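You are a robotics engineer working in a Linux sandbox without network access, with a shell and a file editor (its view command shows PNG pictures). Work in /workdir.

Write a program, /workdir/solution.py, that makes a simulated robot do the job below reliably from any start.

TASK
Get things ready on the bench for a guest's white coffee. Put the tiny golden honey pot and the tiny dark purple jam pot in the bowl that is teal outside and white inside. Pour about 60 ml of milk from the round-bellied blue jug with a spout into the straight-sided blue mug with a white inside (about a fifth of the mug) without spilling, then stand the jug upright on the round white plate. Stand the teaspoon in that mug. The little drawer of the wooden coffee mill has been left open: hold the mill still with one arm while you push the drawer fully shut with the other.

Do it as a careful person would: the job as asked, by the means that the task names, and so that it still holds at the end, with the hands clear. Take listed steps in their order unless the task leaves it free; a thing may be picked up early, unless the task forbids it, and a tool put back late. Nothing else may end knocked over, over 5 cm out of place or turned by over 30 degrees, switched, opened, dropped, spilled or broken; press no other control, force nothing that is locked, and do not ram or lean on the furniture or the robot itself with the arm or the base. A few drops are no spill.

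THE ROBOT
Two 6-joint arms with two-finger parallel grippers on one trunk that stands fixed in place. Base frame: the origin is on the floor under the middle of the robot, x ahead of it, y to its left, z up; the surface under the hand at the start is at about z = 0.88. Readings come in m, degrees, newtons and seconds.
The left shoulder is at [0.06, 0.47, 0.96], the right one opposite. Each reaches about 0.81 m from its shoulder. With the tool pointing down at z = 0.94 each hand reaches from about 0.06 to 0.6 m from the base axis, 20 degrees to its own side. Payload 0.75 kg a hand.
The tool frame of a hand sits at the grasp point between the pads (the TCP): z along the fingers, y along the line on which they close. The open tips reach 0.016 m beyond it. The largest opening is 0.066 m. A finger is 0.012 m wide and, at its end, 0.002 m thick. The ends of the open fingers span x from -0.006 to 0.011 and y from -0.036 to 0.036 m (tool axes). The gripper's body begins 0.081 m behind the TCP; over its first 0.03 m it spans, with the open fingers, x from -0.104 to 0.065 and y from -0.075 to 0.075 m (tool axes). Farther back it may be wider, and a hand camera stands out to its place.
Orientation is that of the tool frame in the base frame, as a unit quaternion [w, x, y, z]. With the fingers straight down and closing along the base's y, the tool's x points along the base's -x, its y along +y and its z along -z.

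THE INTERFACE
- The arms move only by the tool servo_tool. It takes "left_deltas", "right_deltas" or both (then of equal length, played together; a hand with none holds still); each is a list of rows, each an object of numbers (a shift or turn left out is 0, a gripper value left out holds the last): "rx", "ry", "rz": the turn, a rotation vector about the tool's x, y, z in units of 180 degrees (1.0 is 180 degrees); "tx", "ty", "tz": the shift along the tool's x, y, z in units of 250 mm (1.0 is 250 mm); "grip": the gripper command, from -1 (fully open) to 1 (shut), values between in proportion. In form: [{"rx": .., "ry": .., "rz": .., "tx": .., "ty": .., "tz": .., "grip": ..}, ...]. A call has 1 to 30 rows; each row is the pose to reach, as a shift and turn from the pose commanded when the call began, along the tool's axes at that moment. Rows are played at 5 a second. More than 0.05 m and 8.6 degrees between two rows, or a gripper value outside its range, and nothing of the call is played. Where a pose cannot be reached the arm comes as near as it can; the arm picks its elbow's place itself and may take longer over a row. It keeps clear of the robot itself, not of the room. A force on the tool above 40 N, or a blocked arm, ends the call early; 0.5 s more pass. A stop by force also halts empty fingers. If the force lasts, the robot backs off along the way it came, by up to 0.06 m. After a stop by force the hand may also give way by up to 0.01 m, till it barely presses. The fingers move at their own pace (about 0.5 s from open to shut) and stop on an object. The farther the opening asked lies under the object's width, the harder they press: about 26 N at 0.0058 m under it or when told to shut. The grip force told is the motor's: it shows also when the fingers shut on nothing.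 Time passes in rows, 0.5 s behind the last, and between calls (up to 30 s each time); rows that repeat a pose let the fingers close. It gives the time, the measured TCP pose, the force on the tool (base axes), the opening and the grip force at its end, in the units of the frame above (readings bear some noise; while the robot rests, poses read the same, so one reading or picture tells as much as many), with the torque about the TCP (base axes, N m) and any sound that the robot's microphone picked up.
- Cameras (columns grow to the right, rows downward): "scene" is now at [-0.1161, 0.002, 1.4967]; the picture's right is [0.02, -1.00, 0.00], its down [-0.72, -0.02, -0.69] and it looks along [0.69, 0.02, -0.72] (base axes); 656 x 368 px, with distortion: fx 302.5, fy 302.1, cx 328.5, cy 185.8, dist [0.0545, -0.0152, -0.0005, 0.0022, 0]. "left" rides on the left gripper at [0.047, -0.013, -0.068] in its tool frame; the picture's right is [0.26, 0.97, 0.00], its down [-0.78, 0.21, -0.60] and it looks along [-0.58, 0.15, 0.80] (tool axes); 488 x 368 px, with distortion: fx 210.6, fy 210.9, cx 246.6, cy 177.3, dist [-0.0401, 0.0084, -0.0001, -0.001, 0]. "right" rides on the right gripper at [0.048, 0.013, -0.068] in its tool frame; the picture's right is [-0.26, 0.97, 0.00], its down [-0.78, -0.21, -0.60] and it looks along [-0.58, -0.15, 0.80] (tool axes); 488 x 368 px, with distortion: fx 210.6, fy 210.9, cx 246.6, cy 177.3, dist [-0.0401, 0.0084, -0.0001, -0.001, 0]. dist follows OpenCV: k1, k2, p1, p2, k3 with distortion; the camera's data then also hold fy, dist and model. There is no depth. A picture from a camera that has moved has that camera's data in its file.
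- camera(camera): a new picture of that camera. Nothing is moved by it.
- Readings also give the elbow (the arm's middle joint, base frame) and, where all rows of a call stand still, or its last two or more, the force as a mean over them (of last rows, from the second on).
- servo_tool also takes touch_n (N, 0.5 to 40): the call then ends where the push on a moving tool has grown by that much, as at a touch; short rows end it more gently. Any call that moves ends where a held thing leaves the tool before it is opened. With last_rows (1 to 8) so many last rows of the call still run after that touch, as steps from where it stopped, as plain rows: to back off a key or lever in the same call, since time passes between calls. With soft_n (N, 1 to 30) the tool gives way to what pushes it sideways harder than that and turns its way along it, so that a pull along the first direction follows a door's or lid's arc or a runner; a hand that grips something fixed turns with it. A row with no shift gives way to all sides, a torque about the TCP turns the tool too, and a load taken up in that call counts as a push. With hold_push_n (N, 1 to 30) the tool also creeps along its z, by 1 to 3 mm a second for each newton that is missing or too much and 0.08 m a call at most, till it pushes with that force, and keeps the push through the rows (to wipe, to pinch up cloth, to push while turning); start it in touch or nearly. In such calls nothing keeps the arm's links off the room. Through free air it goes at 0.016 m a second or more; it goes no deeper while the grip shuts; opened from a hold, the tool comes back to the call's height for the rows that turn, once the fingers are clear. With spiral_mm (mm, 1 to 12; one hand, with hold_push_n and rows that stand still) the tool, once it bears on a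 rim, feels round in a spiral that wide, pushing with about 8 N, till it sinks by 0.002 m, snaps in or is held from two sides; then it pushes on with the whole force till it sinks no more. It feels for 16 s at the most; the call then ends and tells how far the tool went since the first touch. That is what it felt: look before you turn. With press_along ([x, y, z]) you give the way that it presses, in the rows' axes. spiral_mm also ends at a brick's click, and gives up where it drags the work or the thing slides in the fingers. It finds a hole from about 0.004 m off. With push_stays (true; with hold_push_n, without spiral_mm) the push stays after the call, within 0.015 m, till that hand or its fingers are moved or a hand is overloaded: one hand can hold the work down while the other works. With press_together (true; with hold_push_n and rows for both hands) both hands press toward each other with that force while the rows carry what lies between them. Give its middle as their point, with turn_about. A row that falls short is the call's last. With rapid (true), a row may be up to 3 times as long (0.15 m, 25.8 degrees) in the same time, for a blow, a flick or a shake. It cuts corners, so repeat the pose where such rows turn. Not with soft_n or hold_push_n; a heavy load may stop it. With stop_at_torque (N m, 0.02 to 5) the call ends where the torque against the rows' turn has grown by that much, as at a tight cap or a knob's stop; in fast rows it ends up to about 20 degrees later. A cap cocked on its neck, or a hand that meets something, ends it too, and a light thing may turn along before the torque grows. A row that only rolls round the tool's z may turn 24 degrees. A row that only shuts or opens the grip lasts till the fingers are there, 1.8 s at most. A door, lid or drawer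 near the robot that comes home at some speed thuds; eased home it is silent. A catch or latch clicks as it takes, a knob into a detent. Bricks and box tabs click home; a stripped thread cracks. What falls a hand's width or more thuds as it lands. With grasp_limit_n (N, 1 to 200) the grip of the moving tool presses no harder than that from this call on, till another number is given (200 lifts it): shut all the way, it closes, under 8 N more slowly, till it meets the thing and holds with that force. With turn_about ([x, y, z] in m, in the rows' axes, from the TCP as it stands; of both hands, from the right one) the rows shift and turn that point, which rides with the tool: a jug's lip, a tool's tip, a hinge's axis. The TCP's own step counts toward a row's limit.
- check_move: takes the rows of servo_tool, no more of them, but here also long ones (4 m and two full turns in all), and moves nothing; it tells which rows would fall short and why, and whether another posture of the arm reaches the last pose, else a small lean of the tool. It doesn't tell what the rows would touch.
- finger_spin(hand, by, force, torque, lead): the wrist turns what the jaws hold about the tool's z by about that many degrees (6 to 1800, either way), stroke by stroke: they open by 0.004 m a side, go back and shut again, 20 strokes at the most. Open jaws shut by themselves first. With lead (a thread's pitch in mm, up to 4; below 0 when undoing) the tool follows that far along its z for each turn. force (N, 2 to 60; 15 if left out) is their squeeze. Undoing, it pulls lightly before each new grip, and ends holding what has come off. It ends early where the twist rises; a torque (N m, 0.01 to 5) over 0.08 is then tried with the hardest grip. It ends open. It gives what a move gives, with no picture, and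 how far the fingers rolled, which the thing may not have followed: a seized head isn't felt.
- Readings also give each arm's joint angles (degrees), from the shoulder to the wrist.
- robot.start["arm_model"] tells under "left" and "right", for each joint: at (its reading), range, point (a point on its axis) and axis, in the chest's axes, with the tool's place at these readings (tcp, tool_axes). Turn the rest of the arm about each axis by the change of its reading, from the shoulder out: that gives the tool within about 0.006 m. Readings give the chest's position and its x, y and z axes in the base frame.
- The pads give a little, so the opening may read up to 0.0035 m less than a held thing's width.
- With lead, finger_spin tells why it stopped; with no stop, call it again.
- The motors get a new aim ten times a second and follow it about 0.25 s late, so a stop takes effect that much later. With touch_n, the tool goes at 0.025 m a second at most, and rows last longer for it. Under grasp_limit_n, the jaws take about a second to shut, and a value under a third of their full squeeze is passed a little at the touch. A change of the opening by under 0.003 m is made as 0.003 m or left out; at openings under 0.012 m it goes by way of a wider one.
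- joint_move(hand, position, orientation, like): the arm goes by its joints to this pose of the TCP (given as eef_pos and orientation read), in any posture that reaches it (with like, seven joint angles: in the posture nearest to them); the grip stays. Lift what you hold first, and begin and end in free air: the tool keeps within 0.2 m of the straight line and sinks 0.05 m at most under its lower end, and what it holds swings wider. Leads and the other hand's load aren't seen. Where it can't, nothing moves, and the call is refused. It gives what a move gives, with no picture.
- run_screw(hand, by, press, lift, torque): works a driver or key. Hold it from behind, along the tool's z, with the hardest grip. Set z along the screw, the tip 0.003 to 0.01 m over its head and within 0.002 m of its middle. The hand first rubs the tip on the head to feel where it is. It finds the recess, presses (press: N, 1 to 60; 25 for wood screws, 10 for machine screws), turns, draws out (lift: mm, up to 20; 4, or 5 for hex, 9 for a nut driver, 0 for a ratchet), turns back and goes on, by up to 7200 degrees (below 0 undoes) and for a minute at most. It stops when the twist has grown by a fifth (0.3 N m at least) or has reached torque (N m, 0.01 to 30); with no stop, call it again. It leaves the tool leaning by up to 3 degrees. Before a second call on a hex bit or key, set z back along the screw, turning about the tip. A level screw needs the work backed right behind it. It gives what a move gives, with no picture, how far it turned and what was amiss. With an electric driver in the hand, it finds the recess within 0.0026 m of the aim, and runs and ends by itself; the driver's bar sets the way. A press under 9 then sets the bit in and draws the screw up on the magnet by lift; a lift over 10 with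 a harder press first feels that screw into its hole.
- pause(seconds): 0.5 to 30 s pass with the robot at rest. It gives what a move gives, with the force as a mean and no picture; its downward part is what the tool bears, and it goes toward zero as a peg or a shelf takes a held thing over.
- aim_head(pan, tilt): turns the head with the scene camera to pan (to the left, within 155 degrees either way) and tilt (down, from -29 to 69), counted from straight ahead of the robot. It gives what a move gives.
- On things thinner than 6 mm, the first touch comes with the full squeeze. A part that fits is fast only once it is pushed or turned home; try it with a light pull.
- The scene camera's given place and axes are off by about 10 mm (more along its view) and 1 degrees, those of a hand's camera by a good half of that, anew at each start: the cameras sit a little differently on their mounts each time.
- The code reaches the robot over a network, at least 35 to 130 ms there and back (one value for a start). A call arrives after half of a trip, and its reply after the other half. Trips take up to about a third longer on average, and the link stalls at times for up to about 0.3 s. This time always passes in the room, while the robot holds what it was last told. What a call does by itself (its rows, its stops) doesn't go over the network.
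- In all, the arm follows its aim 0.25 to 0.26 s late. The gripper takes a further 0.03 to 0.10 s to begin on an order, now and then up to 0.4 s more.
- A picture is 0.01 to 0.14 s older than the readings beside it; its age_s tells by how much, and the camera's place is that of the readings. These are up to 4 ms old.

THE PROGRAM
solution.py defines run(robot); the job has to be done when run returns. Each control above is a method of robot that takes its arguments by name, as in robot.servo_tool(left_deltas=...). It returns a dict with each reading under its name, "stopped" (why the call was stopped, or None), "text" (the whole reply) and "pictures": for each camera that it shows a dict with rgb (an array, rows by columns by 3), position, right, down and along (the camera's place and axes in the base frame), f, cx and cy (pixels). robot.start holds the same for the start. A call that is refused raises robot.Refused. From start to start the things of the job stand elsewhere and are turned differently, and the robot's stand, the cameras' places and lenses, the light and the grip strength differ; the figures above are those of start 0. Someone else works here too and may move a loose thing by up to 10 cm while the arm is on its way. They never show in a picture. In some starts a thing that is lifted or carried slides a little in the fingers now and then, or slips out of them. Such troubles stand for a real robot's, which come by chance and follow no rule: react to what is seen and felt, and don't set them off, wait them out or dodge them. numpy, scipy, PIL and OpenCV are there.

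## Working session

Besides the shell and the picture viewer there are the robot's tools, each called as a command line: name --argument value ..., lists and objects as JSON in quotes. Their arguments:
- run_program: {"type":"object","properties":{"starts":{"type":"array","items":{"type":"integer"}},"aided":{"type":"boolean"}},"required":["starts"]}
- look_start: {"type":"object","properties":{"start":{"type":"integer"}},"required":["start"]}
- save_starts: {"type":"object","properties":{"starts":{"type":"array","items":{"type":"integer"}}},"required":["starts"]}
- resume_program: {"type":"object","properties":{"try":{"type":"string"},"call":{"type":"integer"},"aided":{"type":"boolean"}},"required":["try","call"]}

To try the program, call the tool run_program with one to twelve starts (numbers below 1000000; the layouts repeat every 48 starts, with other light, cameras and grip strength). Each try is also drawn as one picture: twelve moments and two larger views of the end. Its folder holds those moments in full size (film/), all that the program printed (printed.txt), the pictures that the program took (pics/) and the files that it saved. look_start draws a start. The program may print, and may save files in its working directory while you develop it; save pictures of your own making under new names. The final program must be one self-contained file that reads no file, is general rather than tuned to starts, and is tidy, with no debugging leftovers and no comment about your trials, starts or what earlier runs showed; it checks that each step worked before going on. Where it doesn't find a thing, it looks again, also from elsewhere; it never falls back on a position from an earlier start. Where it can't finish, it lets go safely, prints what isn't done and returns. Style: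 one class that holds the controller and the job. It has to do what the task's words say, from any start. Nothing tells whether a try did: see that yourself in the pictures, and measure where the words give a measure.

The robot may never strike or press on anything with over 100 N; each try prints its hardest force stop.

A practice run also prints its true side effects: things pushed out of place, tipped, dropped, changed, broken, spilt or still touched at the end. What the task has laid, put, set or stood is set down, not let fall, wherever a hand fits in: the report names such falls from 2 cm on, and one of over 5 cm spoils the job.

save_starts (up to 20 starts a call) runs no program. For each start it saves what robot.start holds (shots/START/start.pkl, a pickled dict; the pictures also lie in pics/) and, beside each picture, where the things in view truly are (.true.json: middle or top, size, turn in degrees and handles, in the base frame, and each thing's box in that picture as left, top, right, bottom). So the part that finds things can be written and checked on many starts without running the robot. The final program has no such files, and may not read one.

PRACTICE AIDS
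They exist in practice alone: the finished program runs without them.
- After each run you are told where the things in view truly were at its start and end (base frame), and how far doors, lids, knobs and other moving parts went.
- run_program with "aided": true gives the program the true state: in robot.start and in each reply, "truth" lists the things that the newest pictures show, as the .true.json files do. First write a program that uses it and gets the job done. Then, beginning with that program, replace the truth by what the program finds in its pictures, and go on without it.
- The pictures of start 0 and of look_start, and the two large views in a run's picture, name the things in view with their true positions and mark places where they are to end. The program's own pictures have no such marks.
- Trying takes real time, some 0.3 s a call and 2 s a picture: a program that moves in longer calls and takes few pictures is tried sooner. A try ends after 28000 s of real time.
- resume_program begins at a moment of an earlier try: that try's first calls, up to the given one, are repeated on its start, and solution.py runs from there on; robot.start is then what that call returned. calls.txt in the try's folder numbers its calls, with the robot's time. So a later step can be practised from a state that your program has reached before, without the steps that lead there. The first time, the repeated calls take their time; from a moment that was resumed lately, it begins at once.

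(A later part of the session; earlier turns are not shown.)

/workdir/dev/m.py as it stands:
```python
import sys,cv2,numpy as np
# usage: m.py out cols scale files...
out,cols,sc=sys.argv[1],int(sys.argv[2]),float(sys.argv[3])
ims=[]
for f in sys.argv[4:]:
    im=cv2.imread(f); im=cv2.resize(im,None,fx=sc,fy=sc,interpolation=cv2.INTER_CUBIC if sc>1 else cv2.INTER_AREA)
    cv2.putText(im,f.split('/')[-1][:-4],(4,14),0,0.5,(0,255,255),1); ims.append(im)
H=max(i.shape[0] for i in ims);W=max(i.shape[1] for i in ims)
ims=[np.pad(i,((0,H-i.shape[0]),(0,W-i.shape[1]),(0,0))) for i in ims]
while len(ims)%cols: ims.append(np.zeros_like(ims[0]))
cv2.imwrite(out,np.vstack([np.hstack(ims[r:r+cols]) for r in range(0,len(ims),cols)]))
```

```bash
cd /workdir/runs; grep -B12 -A6 gripped 009_start32/log.txt | cut -c1-130 | head -50; tail -12 009_start17/log.txt | cut -c1-150; ls 009_start13/pics | grep png | tr '\n' ' '; python ../dev/m.py ../dev/v.png 5 0.8 $(ls 009_start13/pics/*.png | tail -20 | grep left) $(ls 009_start13/pics/*.png | tail -20 | grep right)
```

```text
    settle right [ 1.1 -0.2  1. ] [[0.2, -0.1, 0.1, 0.1, 0.2, 0.2], [-0.3, -0.1, 0.5, -0.2, -0.4, -0.0]]
      #13 servo r n=2 t=17.9 p=[0.3116, 0.0784, 1.0073] w=0.066 g=0.1 F=[-10.0, -17.6, -4.3]  right joints allow a turn about the 
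      #14 servo r n=1 t=18.7 p=[0.3123, 0.0809, 1.0105] w=0.066 g=0.0 F=[-10.0, -20.0, -6.7]  right joints allow a turn about the 
      #15 servo r n=1 t=19.6 p=[0.3103, 0.08, 1.0093] w=0.066 g=0.0 F=[12.2, 21.0, 4.0]  right joints allow a turn about the tool'
    settle right [-0.6  1.2  0.5] [[0.1, 0.1, -0.6, 0.1, 0.8, -0.0], [-0.3, 0.2, 0.1, -0.2, -0.5, -0.3]]
  [10] t=19.6 cpu=5 right bowl:0.80 jam:0.92 jug:0.99 
      #17 servo r n=3 t=21.1 p=[0.3136, 0.0974, 0.9715] w=0.066 g=0.0 F=[-9.4, -19.3, -2.8]  right joints allow a turn about the t
      #18 servo r n=1 t=21.9 p=[0.3153, 0.0994, 0.9731] w=0.066 g=0.2 F=[-10.6, -20.1, -3.2]  right joints allow a turn about the 
    settle right [-0.1  0.7 -0.7] [[0.2, 0.4, -0.6, 0.1, 0.8, 0.1], [-0.3, 0.2, -0.2, -0.4, 0.2, -0.1]]
  [11] t=21.9 cpu=5 right bowl:0.74 jug:0.98 
    settle right [ 0.   0.4 -0.9] [[0.2, 0.4, -0.6, 0.1, 0.8, 0.1], [-0.3, 0.2, -0.2, -0.4, 0.2, -0.1]]
      #20 servo r n=1 t=23.6 p=[0.3152, 0.1003, 0.9733] w=0.0616 g=23.7 F=[-10.5, -19.5, 0.1]  right joints allow a turn about the
 t=23.6 gripped jug 0.0616 23.7
      #21 servo r n=6 t=25.4 p=[0.3141, 0.1012, 1.0094] w=0.0568 g=23.7 F=[0.4, -1.4, -11.2]  right joints allow a turn about the 
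  [12] t=25.4 cpu=6 right jug:0.35 
TROUBLE the jug is not where it was
      #23 servo r n=1 t=26.6 p=[0.3142, 0.1014, 1.0188] w=0.066 g=0.1 F=[7.7, 15.5, 0.7]  right joints allow a turn about the tool
      #24 servo r n=2 t=27.7 p=[0.3073, 0.064, 1.035] w=0.066 g=0.2 F=[11.1, 20.7, 5.3]  right joints allow a turn about the tool'
    settle right [-1.8  0.6  0.3] [[0.3, 0.4, -0.4, -0.1, 0.1, 0.2], [-0.0, 0.2, 0.3, -0.4, -0.1, -0.2]]
--
      #26 servo r n=2 t=28.9 p=[0.3125, 0.0838, 1.0489] w=0.066 g=0.0 F=[-10.6, -19.3, -8.4]  right joints allow a turn about the 
      #27 servo r n=1 t=29.7 p=[0.3117, 0.0828, 1.045] w=0.066 g=0.0 F=[14.4, 23.2, 5.8]  right joints allow a turn about the tool
    settle right [ 0.4 -0.4 -1.3] [[0.2, 0.5, -0.4, -0.1, 0.4, 0.3], [-0.0, 0.3, -0.4, -0.3, 0.1, -0.2]]
      #28 servo r n=3 t=30.9 p=[0.3142, 0.1046, 1.0098] w=0.066 g=0.1 F=[-10.5, -21.1, -4.9]  right joints allow a turn about the 
    settle right [-0.6 -1.   0.9] [[0.1, 0.5, -0.4, -0.1, 0.4, 0.3], [-0.0, 0.3, -0.5, -0.2, 0.6, -0.1]]
  [14] t=30.9 cpu=6 right bowl:0.83 jam:0.94 jug:0.97 
      #30 servo r n=3 t=32.3 p=[0.3175, 0.1256, 0.9734] w=0.066 g=0.1 F=[-11.6, -23.3, -3.2]  right joints allow a turn about the 
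      #31 servo r n=1 t=33.1 p=[0.3186, 0.1257, 0.9735] w=0.066 g=0.0 F=[-12.5, -22.1, -5.6]  right joints allow a turn about the 
    settle right [-0.6  0.6 -1. ] [[0.2, 0.4, -0.4, -0.1, 0.1, 0.2], [0.1, 0.3, 0.1, -0.4, 0.2, -0.1]]
  [15] t=33.1 cpu=6 right bowl:0.64 jam:0.88 jug:1.00 
    settle right [-0.6  1.  -1.4] [[0.2, 0.4, -0.4, -0.1, 0.1, 0.2], [0.1, 0.3, 0.1, -0.4, 0.2, -0.1]]
      #33 servo r n=1 t=34.9 p=[0.3187, 0.1259, 0.974] w=0.0616 g=24.5 F=[-8.0, -12.9, 0.4]  right joints allow a turn about the t
 t=34.9 gripped jug 0.0616 24.5
      #34 servo r n=3 t=36.7 p=[0.3198, 0.1248, 1.0074] w=0.0568 g=23.4 F=[-16.1, -29.5, -11.7]  right joints allow a turn about t
  [16] t=36.7 cpu=6 right jug:0.35 
TROUBLE the jug is not where it was
      #36 servo r n=1 t=37.9 p=[0.3203, 0.1256, 1.0079] w=0.066 g=0.1 F=[-5.2, -9.5, -2.4]  right joints allow a turn about the to
      #37 servo r n=2 t=38.9 p=[0.3113, 0.0904, 1.0367] w=0.066 g=0.1 F=[12.1, 23.5, 6.3]  right joints allow a turn about the too
    settle right [-1.   0.9  2.3] [[0.2, 1.2, -0.5, -0.5, 0.7, 0.2], [0.2, 0.1, -0.6, -0.5, 0.1, 0.3]]
  [13] t=30.8 cpu=6 left jug:0.67 mug:0.48 plate:0.63 spoon:0.65 
      #22 servo r n=13 t=34.2 p=[0.4255, -0.1354, 1.0222] w=0.0578 g=19.8 F=[-8.1, -29.4, -10.3]  right joints allow a turn about the tool's z of: [25
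      #23 servo r n=1 t=35.0 p=[0.425, -0.1339, 1.0206] w=0.0578 g=19.5 F=[-3.3, -34.7, -6.2]  right joints allow a turn about the tool's z of: [250.0
      #24 servo r n=1 t=35.8 p=[0.4249, -0.1313, 1.019] w=0.0578 g=18.8 F=[20.6, -20.4, 11.2]  right joints allow a turn about the tool's z of: [240.0
      #25 servo r n=1 t=36.6 p=[0.4234, -0.132, 1.0173] w=0.0578 g=19.8 F=[37.5, -3.9, 8.9]  right joints allow a turn about the tool's z of: [250.0, 
    settle right [ 13.1 -13.6   0.7] [[-3.5, 0.0, 0.1, -1.3, 0.2, -1.5], [-0.1, -0.4, -0.3, -0.6, -0.1, -0.3]]
      #26 pause r n=0 t=38.7 p=[0.423, -0.1324, 1.0171] w=0.0578 g=19.6 F=[35.5, -8.4, 5.5] 
  [14] t=38.7 cpu=6 left jug:0.37 mug:0.46 plate:0.64 spoon:0.77 
  [15] t=38.7 cpu=6 right bowl:0.76 honey:1.00 jam:0.95 jug:0.08 spoon:0.81 
TILT 28 30.612923224107362 0.0578 [[0.856, 0.008, -0.517, 0.038], [0.016, -1.0, 0.012, -0.001], [-0.517, -0.019, -0.856, 0.077]]
      #29 servo r n=7 t=40.6 p=[0.4233, -0.1366, 1.0201] w=0.0578 g=19.3 F=[5.2, 6.1, 2.7] stopped in row 5 (right hand): the force on the tool passed
      #30 joint r n=0 t=41.5 p=[0.4219, -0.1347, 1.0192] w=0.0578 g=19.4 F=[-2.6, -26.8, -6.2]  stops so far: 1, the hardest at 40 N
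000_left.png 000_right.png 000_scene.png 004_scene.png 005_left.png 006_right.png 009_right.png 013_right.png 015_right.png 019_right.png 023_left.png 027_left.png 028_right.png 032_left.png 033_right.png 036_left.png 037_right.png 041_left.png 042_right.png 045_left.png 046_right.png 050_left.png 051_right.png 058_left.png 059_right.png 066_left.png 067_right.png 074_left.png 075_right.png 082_left.png 083_right.png 
```

View /workdir/dev/v.png

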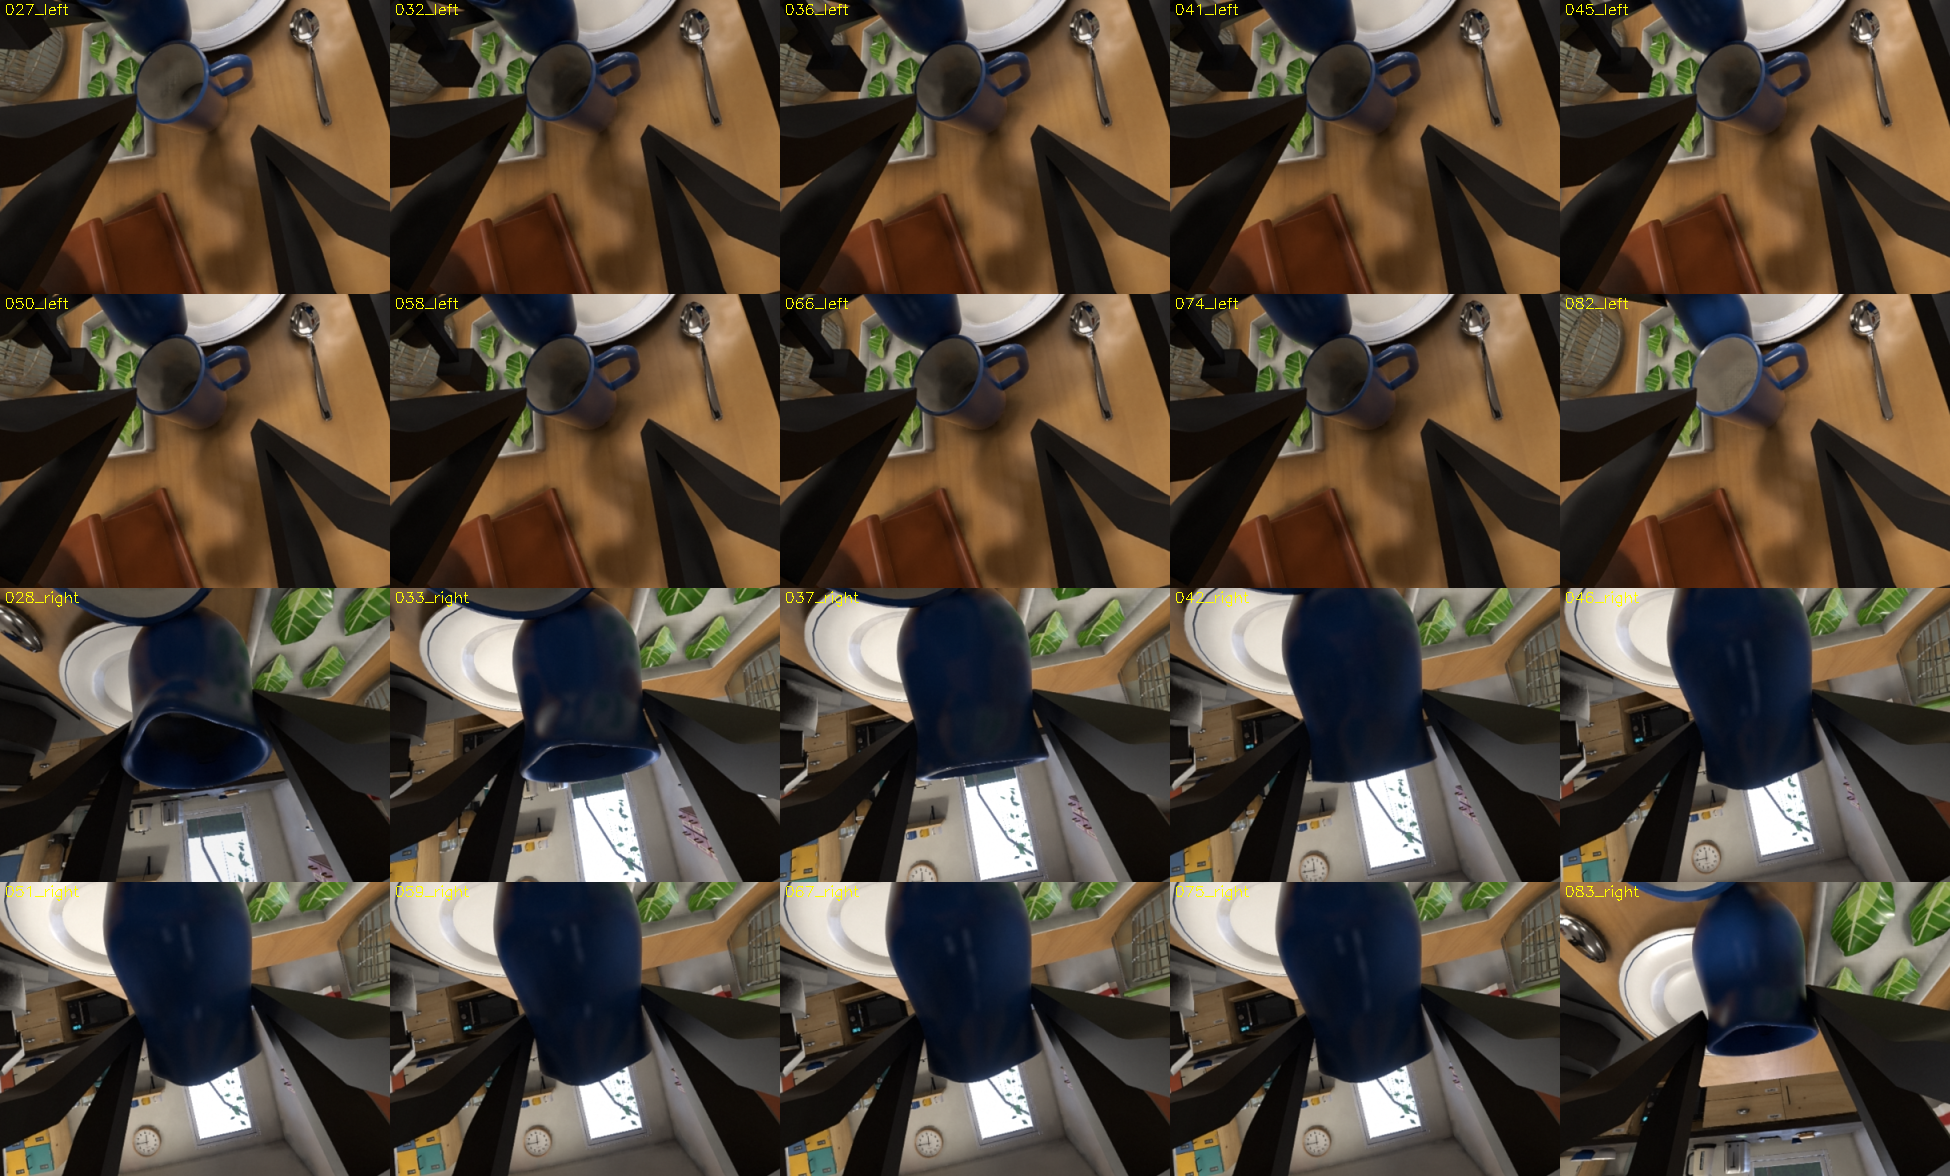

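```bash
cd /workdir; ls dev dev/src; wc -l dev/src/*
```

```text
dev:
boxcal.py
boxcal2.py
build.py
col0.py
col1.pkl
col1.py
crops.py
dbg.py
err.py
fake.py
fing.py
fit1.py
fit2.pkl
fit2.py
fric.py
kin.py
m.py
ov_001_left.jpg
ov_002_right.jpg
ov_003_scene.jpg
ov_004_left.jpg
ov_005_right.jpg
ov_006_scene.jpg
ov_007_left.jpg
ov_008_right.jpg
ov_009_scene.jpg
ov_010_left.jpg
ov_011_right.jpg
poses.pkl
shapes0.py
sheet.py
sheet0.png
sheet1.png
sheet2.png
sheet3.png
sol.py
sp2.png
sp30.png
src
t_find.py
t_jug.py
t_look.py
tf.txt
v.png
v1.png
vis.py
x_gather.py
x_pour.py

dev/src:
a_head.py
b_state.py
c_vision.py
d_motion.py
e_handling.py
f_job.py
  203 dev/src/a_head.py
  123 dev/src/b_state.py
  446 dev/src/c_vision.py
  238 dev/src/d_motion.py
   98 dev/src/e_handling.py
   31 dev/src/f_job.py
 1139 total
```

```bash
cd /workdir/dev; cat src/a_head.py src/b_state.py
```

```text
"""Get the bench ready for a guest's white coffee with a two-armed robot.

Every thing of the job is a small 3-D model. Its outline is fitted to the pictures, and one
Kalman filter holds the things' poses together with the errors of the cameras and the arms.
Grasps and paths are chosen by inverse kinematics and a clearance check on those models.
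Lengths are in metres and angles in radians unless a name or a comment says otherwise.
"""
from itertools import product
from types import SimpleNamespace as Record

import cv2
import numpy as np
from scipy.sparse.csgraph import dijkstra
from scipy.spatial.transform import Rotation

MM = 0.001
DEG = np.pi / 180
BENCH = 0.88
HANDS = ("left", "right")

# The arms. Joint angles are kept in the right arm's sense of turning.
SHOULDER = {"left": np.array([0.06, 0.47, 0.96]), "right": np.array([0.06, -0.47, 0.96])}
SENSE = {"left": np.array([-1, 1, 1, -1, 1, -1]), "right": np.ones(6)}
UPPER_ARM, ELBOW_SET, FOREARM, HAND = 0.30585, 11.23 * DEG, 0.3, 0.2
JOINT_LOW = np.array([-170, -100, 18, -168, 12, -171]) * DEG
JOINT_HIGH = np.array([170, 67, 172, 168, 123, 171]) * DEG
OPEN = 0.066
PAD = np.array([0.0025, 0.0, 0.0])
CAMERA_MOUNT = {"left": np.array([0.047, -0.013, -0.068]), "right": np.array([0.048, 0.013, -0.068])}

# Balls (x, y, z, radius in mm, tool frame) that cover a finger from its pad, and the hand.
FINGER_BALLS = np.array([[2.5, 1, 11, 5], [2.5, 3, 1, 7], [2, 6, -14, 10], [2, 10, -34, 15],
                         [0, 13, -60, 22]]) * MM
HAND_BALLS = np.array([[0, y, -103, 27] for y in (-52, -26, 0, 26, 52)]
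                      + [[47, 0, -76, 26], [42, 0, -102, 24], [-82, 0, -108, 30], [-45, 0, -110, 22],
                         [0, 0, -140, 38], [0, 0, -172, 36], [0, 0, -200, 42]]) * MM

# Outer radius over height (mm) of the round things.
JUG_WALL = [(25, 0), (30, 8), (33.4, 20), (36.7, 33), (36.5, 46), (33.2, 60), (30.6, 70),
            (28.8, 80), (29.6, 90), (30.6, 100)]
JUG_LIP = np.array([-0.039, 0.0, 0.1])
MUG_RADIUS, MUG_FLOOR, MUG_RIM = 0.035, 0.006, 0.088
HOPPER_RADIUS, HOPPER_RIM = 0.053, 0.165
DRAWER_FRONT = 0.058
MILK_ML = 60


class Trouble(Exception):
    """A step cannot go on as it was planned."""


def ramp(x, zero, one):
    return np.clip((x - zero) / (one - zero), 0, 1)


def shift(x=0.0, y=0.0, z=0.0):
    """Pose (or array of poses) that only shifts."""
    x, y, z = np.broadcast_arrays(x, y, z)
    pose = np.tile(np.eye(4), x.shape + (1, 1))
    pose[..., 0, 3], pose[..., 1, 3], pose[..., 2, 3] = x, y, z
    return pose


def turn(axis, angle):
    """Pose (or array of poses) that only turns, about "x", "y" or "z"."""
    i, j = {"x": (1, 2), "y": (2, 0), "z": (0, 1)}[axis]
    pose = np.tile(np.eye(4), np.shape(angle) + (1, 1))
    pose[..., i, i] = pose[..., j, j] = np.cos(angle)
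    pose[..., j, i] = np.sin(angle)
    pose[..., i, j] = -np.sin(angle)
    return pose


def nudge(vector):
    """Pose from a shift and a rotation vector."""
    pose = np.eye(4)
    pose[:3, :3] = cv2.Rodrigues(np.array(vector[3:6], float))[0]
    pose[:3, 3] = vector[:3]
    return pose


def pointing(heading, lean, roll=0.0):
    """Tool that leans from straight down toward a heading; it closes level at roll 0 and pi."""
    return turn("z", heading) @ turn("y", np.pi - np.asarray(lean)) @ turn("z", roll)


def moved(pose, points):
    return points @ np.swapaxes(pose[..., :3, :3], -1, -2) + pose[..., None, :3, 3]


def heading_of(pose):
    return np.arctan2(pose[..., 1, 0] - pose[..., 0, 1], pose[..., 0, 0] + pose[..., 1, 1])


def apart(a, b):
    """Distance and angle between poses."""
    cosine = (np.einsum("...ij,...ij->...", a[..., :3, :3], b[..., :3, :3]) - 1) / 2
    return np.linalg.norm(a[..., :3, 3] - b[..., :3, 3], axis=-1), np.arccos(np.clip(cosine, -1, 1))


def grid(*axes):
    """All combinations of the axes' values, as one flat array for each axis."""
    return np.array(list(product(*axes)), float).T


def ring(radius, z, count=32):
    angle = np.arange(count) * 2 * np.pi / count
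    return np.c_[radius * np.cos(angle), radius * np.sin(angle), np.full(count, z)]


def lathe(colour, rings):
    return [(colour, np.r_[low, high]) for low, high in zip(rings, rings[1:])]


def block(colour, xs, ys, zs):
    return [(colour, np.array(list(product(xs, ys, zs)), float))]


def tube(colour, path, radius):
    ball = np.r_[ring(0.7, -0.7, 8), ring(1, 0, 8), ring(0.7, 0.7, 8), [[0, 0, 1], [0, 0, -1]]]
    return lathe(colour, [ball * radius + point for point in path])


def thing_models():
    """The things of the job, in mm, with their feet at z = 0.

    pieces: convex, coloured point sets in drawing order ("any" hides and has no colour).
    solids: upright rounded boxes (x, y, half x, half y, rounding, bottom, top, wall if hollow).
    balls: balls (x, y, z, radius) that cover the thing while it is carried.
    blob: colour, height and radius of the patch by which the thing is first spotted.
    turns: how many headings to try; a handle, the spoon's bowl and the crank point along x.
    """
    def rings(wall):
        return [ring(*point) for point in wall]

    def pot(colour):
        return Record(
            pieces=lathe(colour, rings([(18.1, 1), (19.6, 32)]))
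            + lathe("any", rings([(20.5, 32), (20.5, 40.5)])) + [("white", ring(19.3, 41))],
            solids=[(0, 0, 0, 0, 21, 0, 41)], balls=[(0, 0, 14, 23), (0, 0, 28, 23)],
            blob=("white", 41, 19), turns=1)

    jug = rings(JUG_WALL)
    for points in jug:
        side = np.arctan2(points[:, 1], -points[:, 0])
        points[:, 0] -= 8.5 * np.exp(-(side / 0.33) ** 2) * ramp(points[:, 2], 70, 100) ** 2
    jug_handle = [(26, 0, 87), (52, 0, 89), (68, 0, 79), (71.4, 0, 62), (59.4, 0, 41.5), (35.5, 0, 24)]
    mug_handle = [(38, 0, 73), (60, 0, 72), (68.3, 0, 64), (69, 0, 36.5), (61, 0, 25), (40, 0, 18)]
    drawer_handle = [(-20, -60, 50), (-20, -80, 50), (-13, -88, 50), (13, -88, 50), (20, -80, 50),
                     (20, -60, 50)]
    models = {
        "plate": Record(
            pieces=[("white", ring(110.2, 18, 48))],
            solids=[(0, 0, 0, 0, 110, 0, 22)], blob=("white", 18, 110), turns=1),
        "bowl": Record(
            pieces=lathe("teal", rings([(30, 0), (49, 12), (59, 28), (66.7, 45), (72, 62)]))
            + [("white", ring(69.5, 62))],
            solids=[(0, 0, 0, 0, 73, 40, 63, 11), (0, 0, 0, 0, 66, 22, 40, 15), (0, 0, 0, 0, 55, 0, 22, 13)],
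            blob=("white", 62, 70), turns=1),
        "mug": Record(
            pieces=tube("blue", mug_handle, (4.6, 5.5, 4.6))
            + lathe("blue", rings([(34, 0), (37.6, 6), (38.6, 87.5)])) + [("white", ring(35.2, 87.5))],
            solids=[(0, 0, 0, 0, 39, 0, 88, 4), (55, 0, 15, 0, 6, 14, 78)],
            blob=("white", 88, 35), turns=24),
        "jug": Record(
            pieces=tube("blue", jug_handle, (3.8, 6.5, 3.8)) + lathe("blue", jug)
            + [("any", ring(25, 100))],
            solids=[(0, 0, 0, 0, 37, 0, 64), (-4, 0, 4, 0, 31, 64, 100), (50, 0, 19, 0, 7, 20, 94)],
            balls=[(0, 0, 21, 33), (0, 0, 40, 37), (0, 0, 62, 32), (0, 0, 85, 33), (56, 0, 74, 21), (50, 0, 44, 20)],
            blob=("blue", 55, 45), turns=24),
        "mill": Record(
            pieces=block("wood", (-74, 74), (-74, 74), (0, 10))
            + block("wood", (-59.3, 59.3), (-59.3, 59.3), (10, 99))
            + block("wood", (-66.5, 66.5), (-66.5, 66.5), (99, 108.3))
            + lathe("gold", rings([(16, 112), (42.7, 129), (53.5, 165)]))
            + tube("any", [(0, 60, 110), (0, 60, 180), (0, 0, 188), (0, 0, 198), (85, 0, 198)], 7)
            + tube("any", [(85, 0, 210), (85, 0, 238)], 13),
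            solids=[(0, 0, 75, 75, 0, 0, 11), (0, 0, 60, 60, 0, 0, 99), (0, 0, 67, 67, 0, 99, 109),
                    (0, 60, 0, 0, 7, 109, 190), (0, 30, 0, 30, 7, 178, 194), (0, 0, 0, 0, 9, 109, 206),
                    (42, 0, 42, 0, 8, 191, 205), (85, 0, 0, 0, 14, 200, 255),
                    (0, 0, 0, 0, 54, 125, 165)],
            blob=("wood", 60, 80), turns=24),
        "drawer": Record(
            pieces=block("wood", (-43.9, 43.9), (-57.5, 0), (21.7, 72.3))
            + tube("gold", drawer_handle, 4),
            solids=[(0, -29, 44, 29, 0, 21, 73), (0, -75, 21, 14, 4, 45, 55)], blob=None, turns=1),
        "honey": pot("gold"),
        "jam": pot("purple"),
        "spoon": Record(
            pieces=[("steel", np.array([[-116.4, -4.4, 3], [-116.4, 4.4, 3], [-22, -2.1, 13], [-22, 2.1, 13]])),
                    ("steel", ring(1, 10.4) * (22.7, 14, 1))],
            solids=[(-46, 0, 58, 0, 13, 0, 14)],
            balls=[(7, 0, 8, 16), (-8, 0, 8, 15)] + [(x, 0, 8, 8) for x in range(-30, -115, -14)],
            blob=("steel", 10, 16), turns=48),
    }
    for name, model in models.items():
        model.sure = 0.3
        model.pieces = [(colour, points * MM) for colour, points in model.pieces]
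        model.solids = np.array([(solid + (0,))[:8] for solid in model.solids]) * MM
        model.balls = np.array(getattr(model, "balls", [])) * MM
    return models


class CoffeeJob:
    """The controller and the job."""

    def __init__(self, robot):
        self.robot = robot
        self.now = robot.start
        self.random = np.random.default_rng(0)
        self.things = thing_models()
        self.clutter = None
        self.bench_colour = {}
        self.last_view = {}
        self.uncalibrated = set(HANDS)
        self.doubted = set()
        self.command = {}
        self.opening = {hand: OPEN for hand in HANDS}
        self.rising = {hand: np.ones(6, bool) for hand in HANDS}
        self.trim = {hand: np.zeros((2, 6)) for hand in HANDS}

        def spread(shift_mm, turn_deg):
            return np.r_[np.broadcast_to(shift_mm, 3) * MM, np.broadcast_to(turn_deg, 3) * DEG]

        blocks = {"scene": spread((6, 6, 12), 0.8)}
        for hand in HANDS:
            blocks[hand] = spread((4.5, 4.5, 7), 0.5)
            blocks[hand + " base"] = spread(2.5, 0.5)
            blocks[hand + " joints"] = np.array([0.8, 0.7, 0.8, 2.5, 1.8, 1.5]) * DEG
        for name, thing in self.things.items():
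            blocks[name] = spread(1, 1)
            thing.pose, thing.holder = None, None
        self.slot = {name: np.arange(6 * i, 6 * i + 6) for i, name in enumerate(blocks)}
        self.state = np.zeros(6 * len(blocks))
        self.covariance = np.diag(np.concatenate(list(blocks.values())) ** 2)

    # ------------------------------------------------------------------ kinematics and state

    def joints(self, hand):
        return np.delete(self.now[hand + "_joint angles"], 2) * DEG * SENSE[hand]

    def width(self, hand):
        return self.now[hand + "_width"]

    @staticmethod
    def links(base, q):
        """Elbow frame and tool pose of an arm that stands on a base pose."""
        elbow = base @ turn("z", q[..., 0]) @ turn("y", q[..., 1] + ELBOW_SET) @ shift(z=UPPER_ARM)
        elbow = elbow @ turn("y", q[..., 2] - ELBOW_SET)
        wrist = elbow @ shift(z=FOREARM) @ turn("z", q[..., 3]) @ turn("y", q[..., 4])
        return elbow, wrist @ turn("z", q[..., 5]) @ shift(z=HAND)

    def read_tool(self, hand, q):
        """Tool pose as the robot itself reckons it."""
        return self.links(shift(*SHOULDER[hand]), q)[1]

    def base(self, hand):
        return shift(*SHOULDER[hand]) @ nudge(self.state[self.slot[hand + " base"]])

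    def tool(self, hand, q=None):
        """True tool pose at the joint readings q, by the calibration so far."""
        q = self.joints(hand) if q is None else q
        return self.links(self.base(hand), q + self.state[self.slot[hand + " joints"]])[1]

    def solve(self, hand, poses):
        """Joint readings that give true tool poses; NaN where the arm doesn't reach."""
        local = np.linalg.inv(self.base(hand)) @ poses
        x, y, z = np.moveaxis((local @ shift(z=-HAND))[..., :3, 3], -1, 0)
        square = x * x + y * y + z * z
        bend = np.arccos(np.clip((square - UPPER_ARM ** 2 - FOREARM ** 2) / (2 * UPPER_ARM * FOREARM), -1, 1))
        lift = np.arctan2(np.hypot(x, y), z) - np.arctan2(FOREARM * np.sin(bend), UPPER_ARM + FOREARM * np.cos(bend))
        waist = np.arctan2(y, x)
        wrist = turn("y", -lift - bend) @ turn("z", -waist) @ local
        q = np.stack([waist, lift - ELBOW_SET, bend + ELBOW_SET,
                      np.arctan2(wrist[..., 1, 2], wrist[..., 0, 2]),
                      np.arccos(np.clip(wrist[..., 2, 2], -1, 1)),
                      np.arctan2(wrist[..., 2, 1], -wrist[..., 2, 0])], -1)
        q = q - self.state[self.slot[hand + " joints"]]
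        return np.where(((q > JOINT_LOW) & (q < JOINT_HIGH)).all(-1, keepdims=True), q, np.nan)

    def known(self):
        return [name for name, thing in self.things.items()
                if thing.pose is not None and self.things.get(thing.holder, thing).pose is not None]

    def own_pose(self, name):
        """A thing's pose in the frame of what holds it: the room, a hand or the mill."""
        return self.things[name].pose @ nudge(self.state[self.slot[name]])

    def pose(self, name):
        holder = self.things[name].holder
        if holder is None:
            return self.own_pose(name)
        return (self.tool(holder) if holder in HANDS else self.pose(holder)) @ self.own_pose(name)

    def held(self, hand):
        return next((name for name in self.known() if self.things[name].holder == hand), None)

    def assume(self, name, pose, shift_mm, turn_deg, holder=None):
        """Start a thing's estimate anew, with these spreads along and about its own axes."""
        self.things[name].pose, self.things[name].holder = pose, holder
        slot = self.slot[name]
        self.state[slot] = self.covariance[slot] = self.covariance[:, slot] = 0
        self.loosen(name, shift_mm, turn_deg)

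    def loosen(self, name, shift_mm, turn_deg):
        spread = np.r_[np.broadcast_to(shift_mm, 3) * MM, np.broadcast_to(turn_deg, 3) * DEG]
        self.covariance[self.slot[name], self.slot[name]] += spread ** 2 + 1e-12

    def sensitivity(self, pose_of, names):
        """How a pose shifts and turns in the room with the named blocks of the state."""
        back = np.linalg.inv(pose_of())
        result = np.zeros((6, len(self.state)))
        for i in np.concatenate([self.slot[name] for name in names]):
            self.state[i] += 1e-6
            step = pose_of() @ back
            self.state[i] -= 1e-6
            result[:, i] = np.r_[step[:3, 3], step[2, 1], step[0, 2], step[1, 0]] / 1e-6
        return result

    def blocks_of(self, name):
        """The blocks of the state on which the pose of a camera or a thing depends."""
        holder = name if name in HANDS else self.things[name].holder if name in self.things else None
        if holder in HANDS:
            return [name, holder + " base", holder + " joints"]
        return [name] if holder is None else [name, holder]
```

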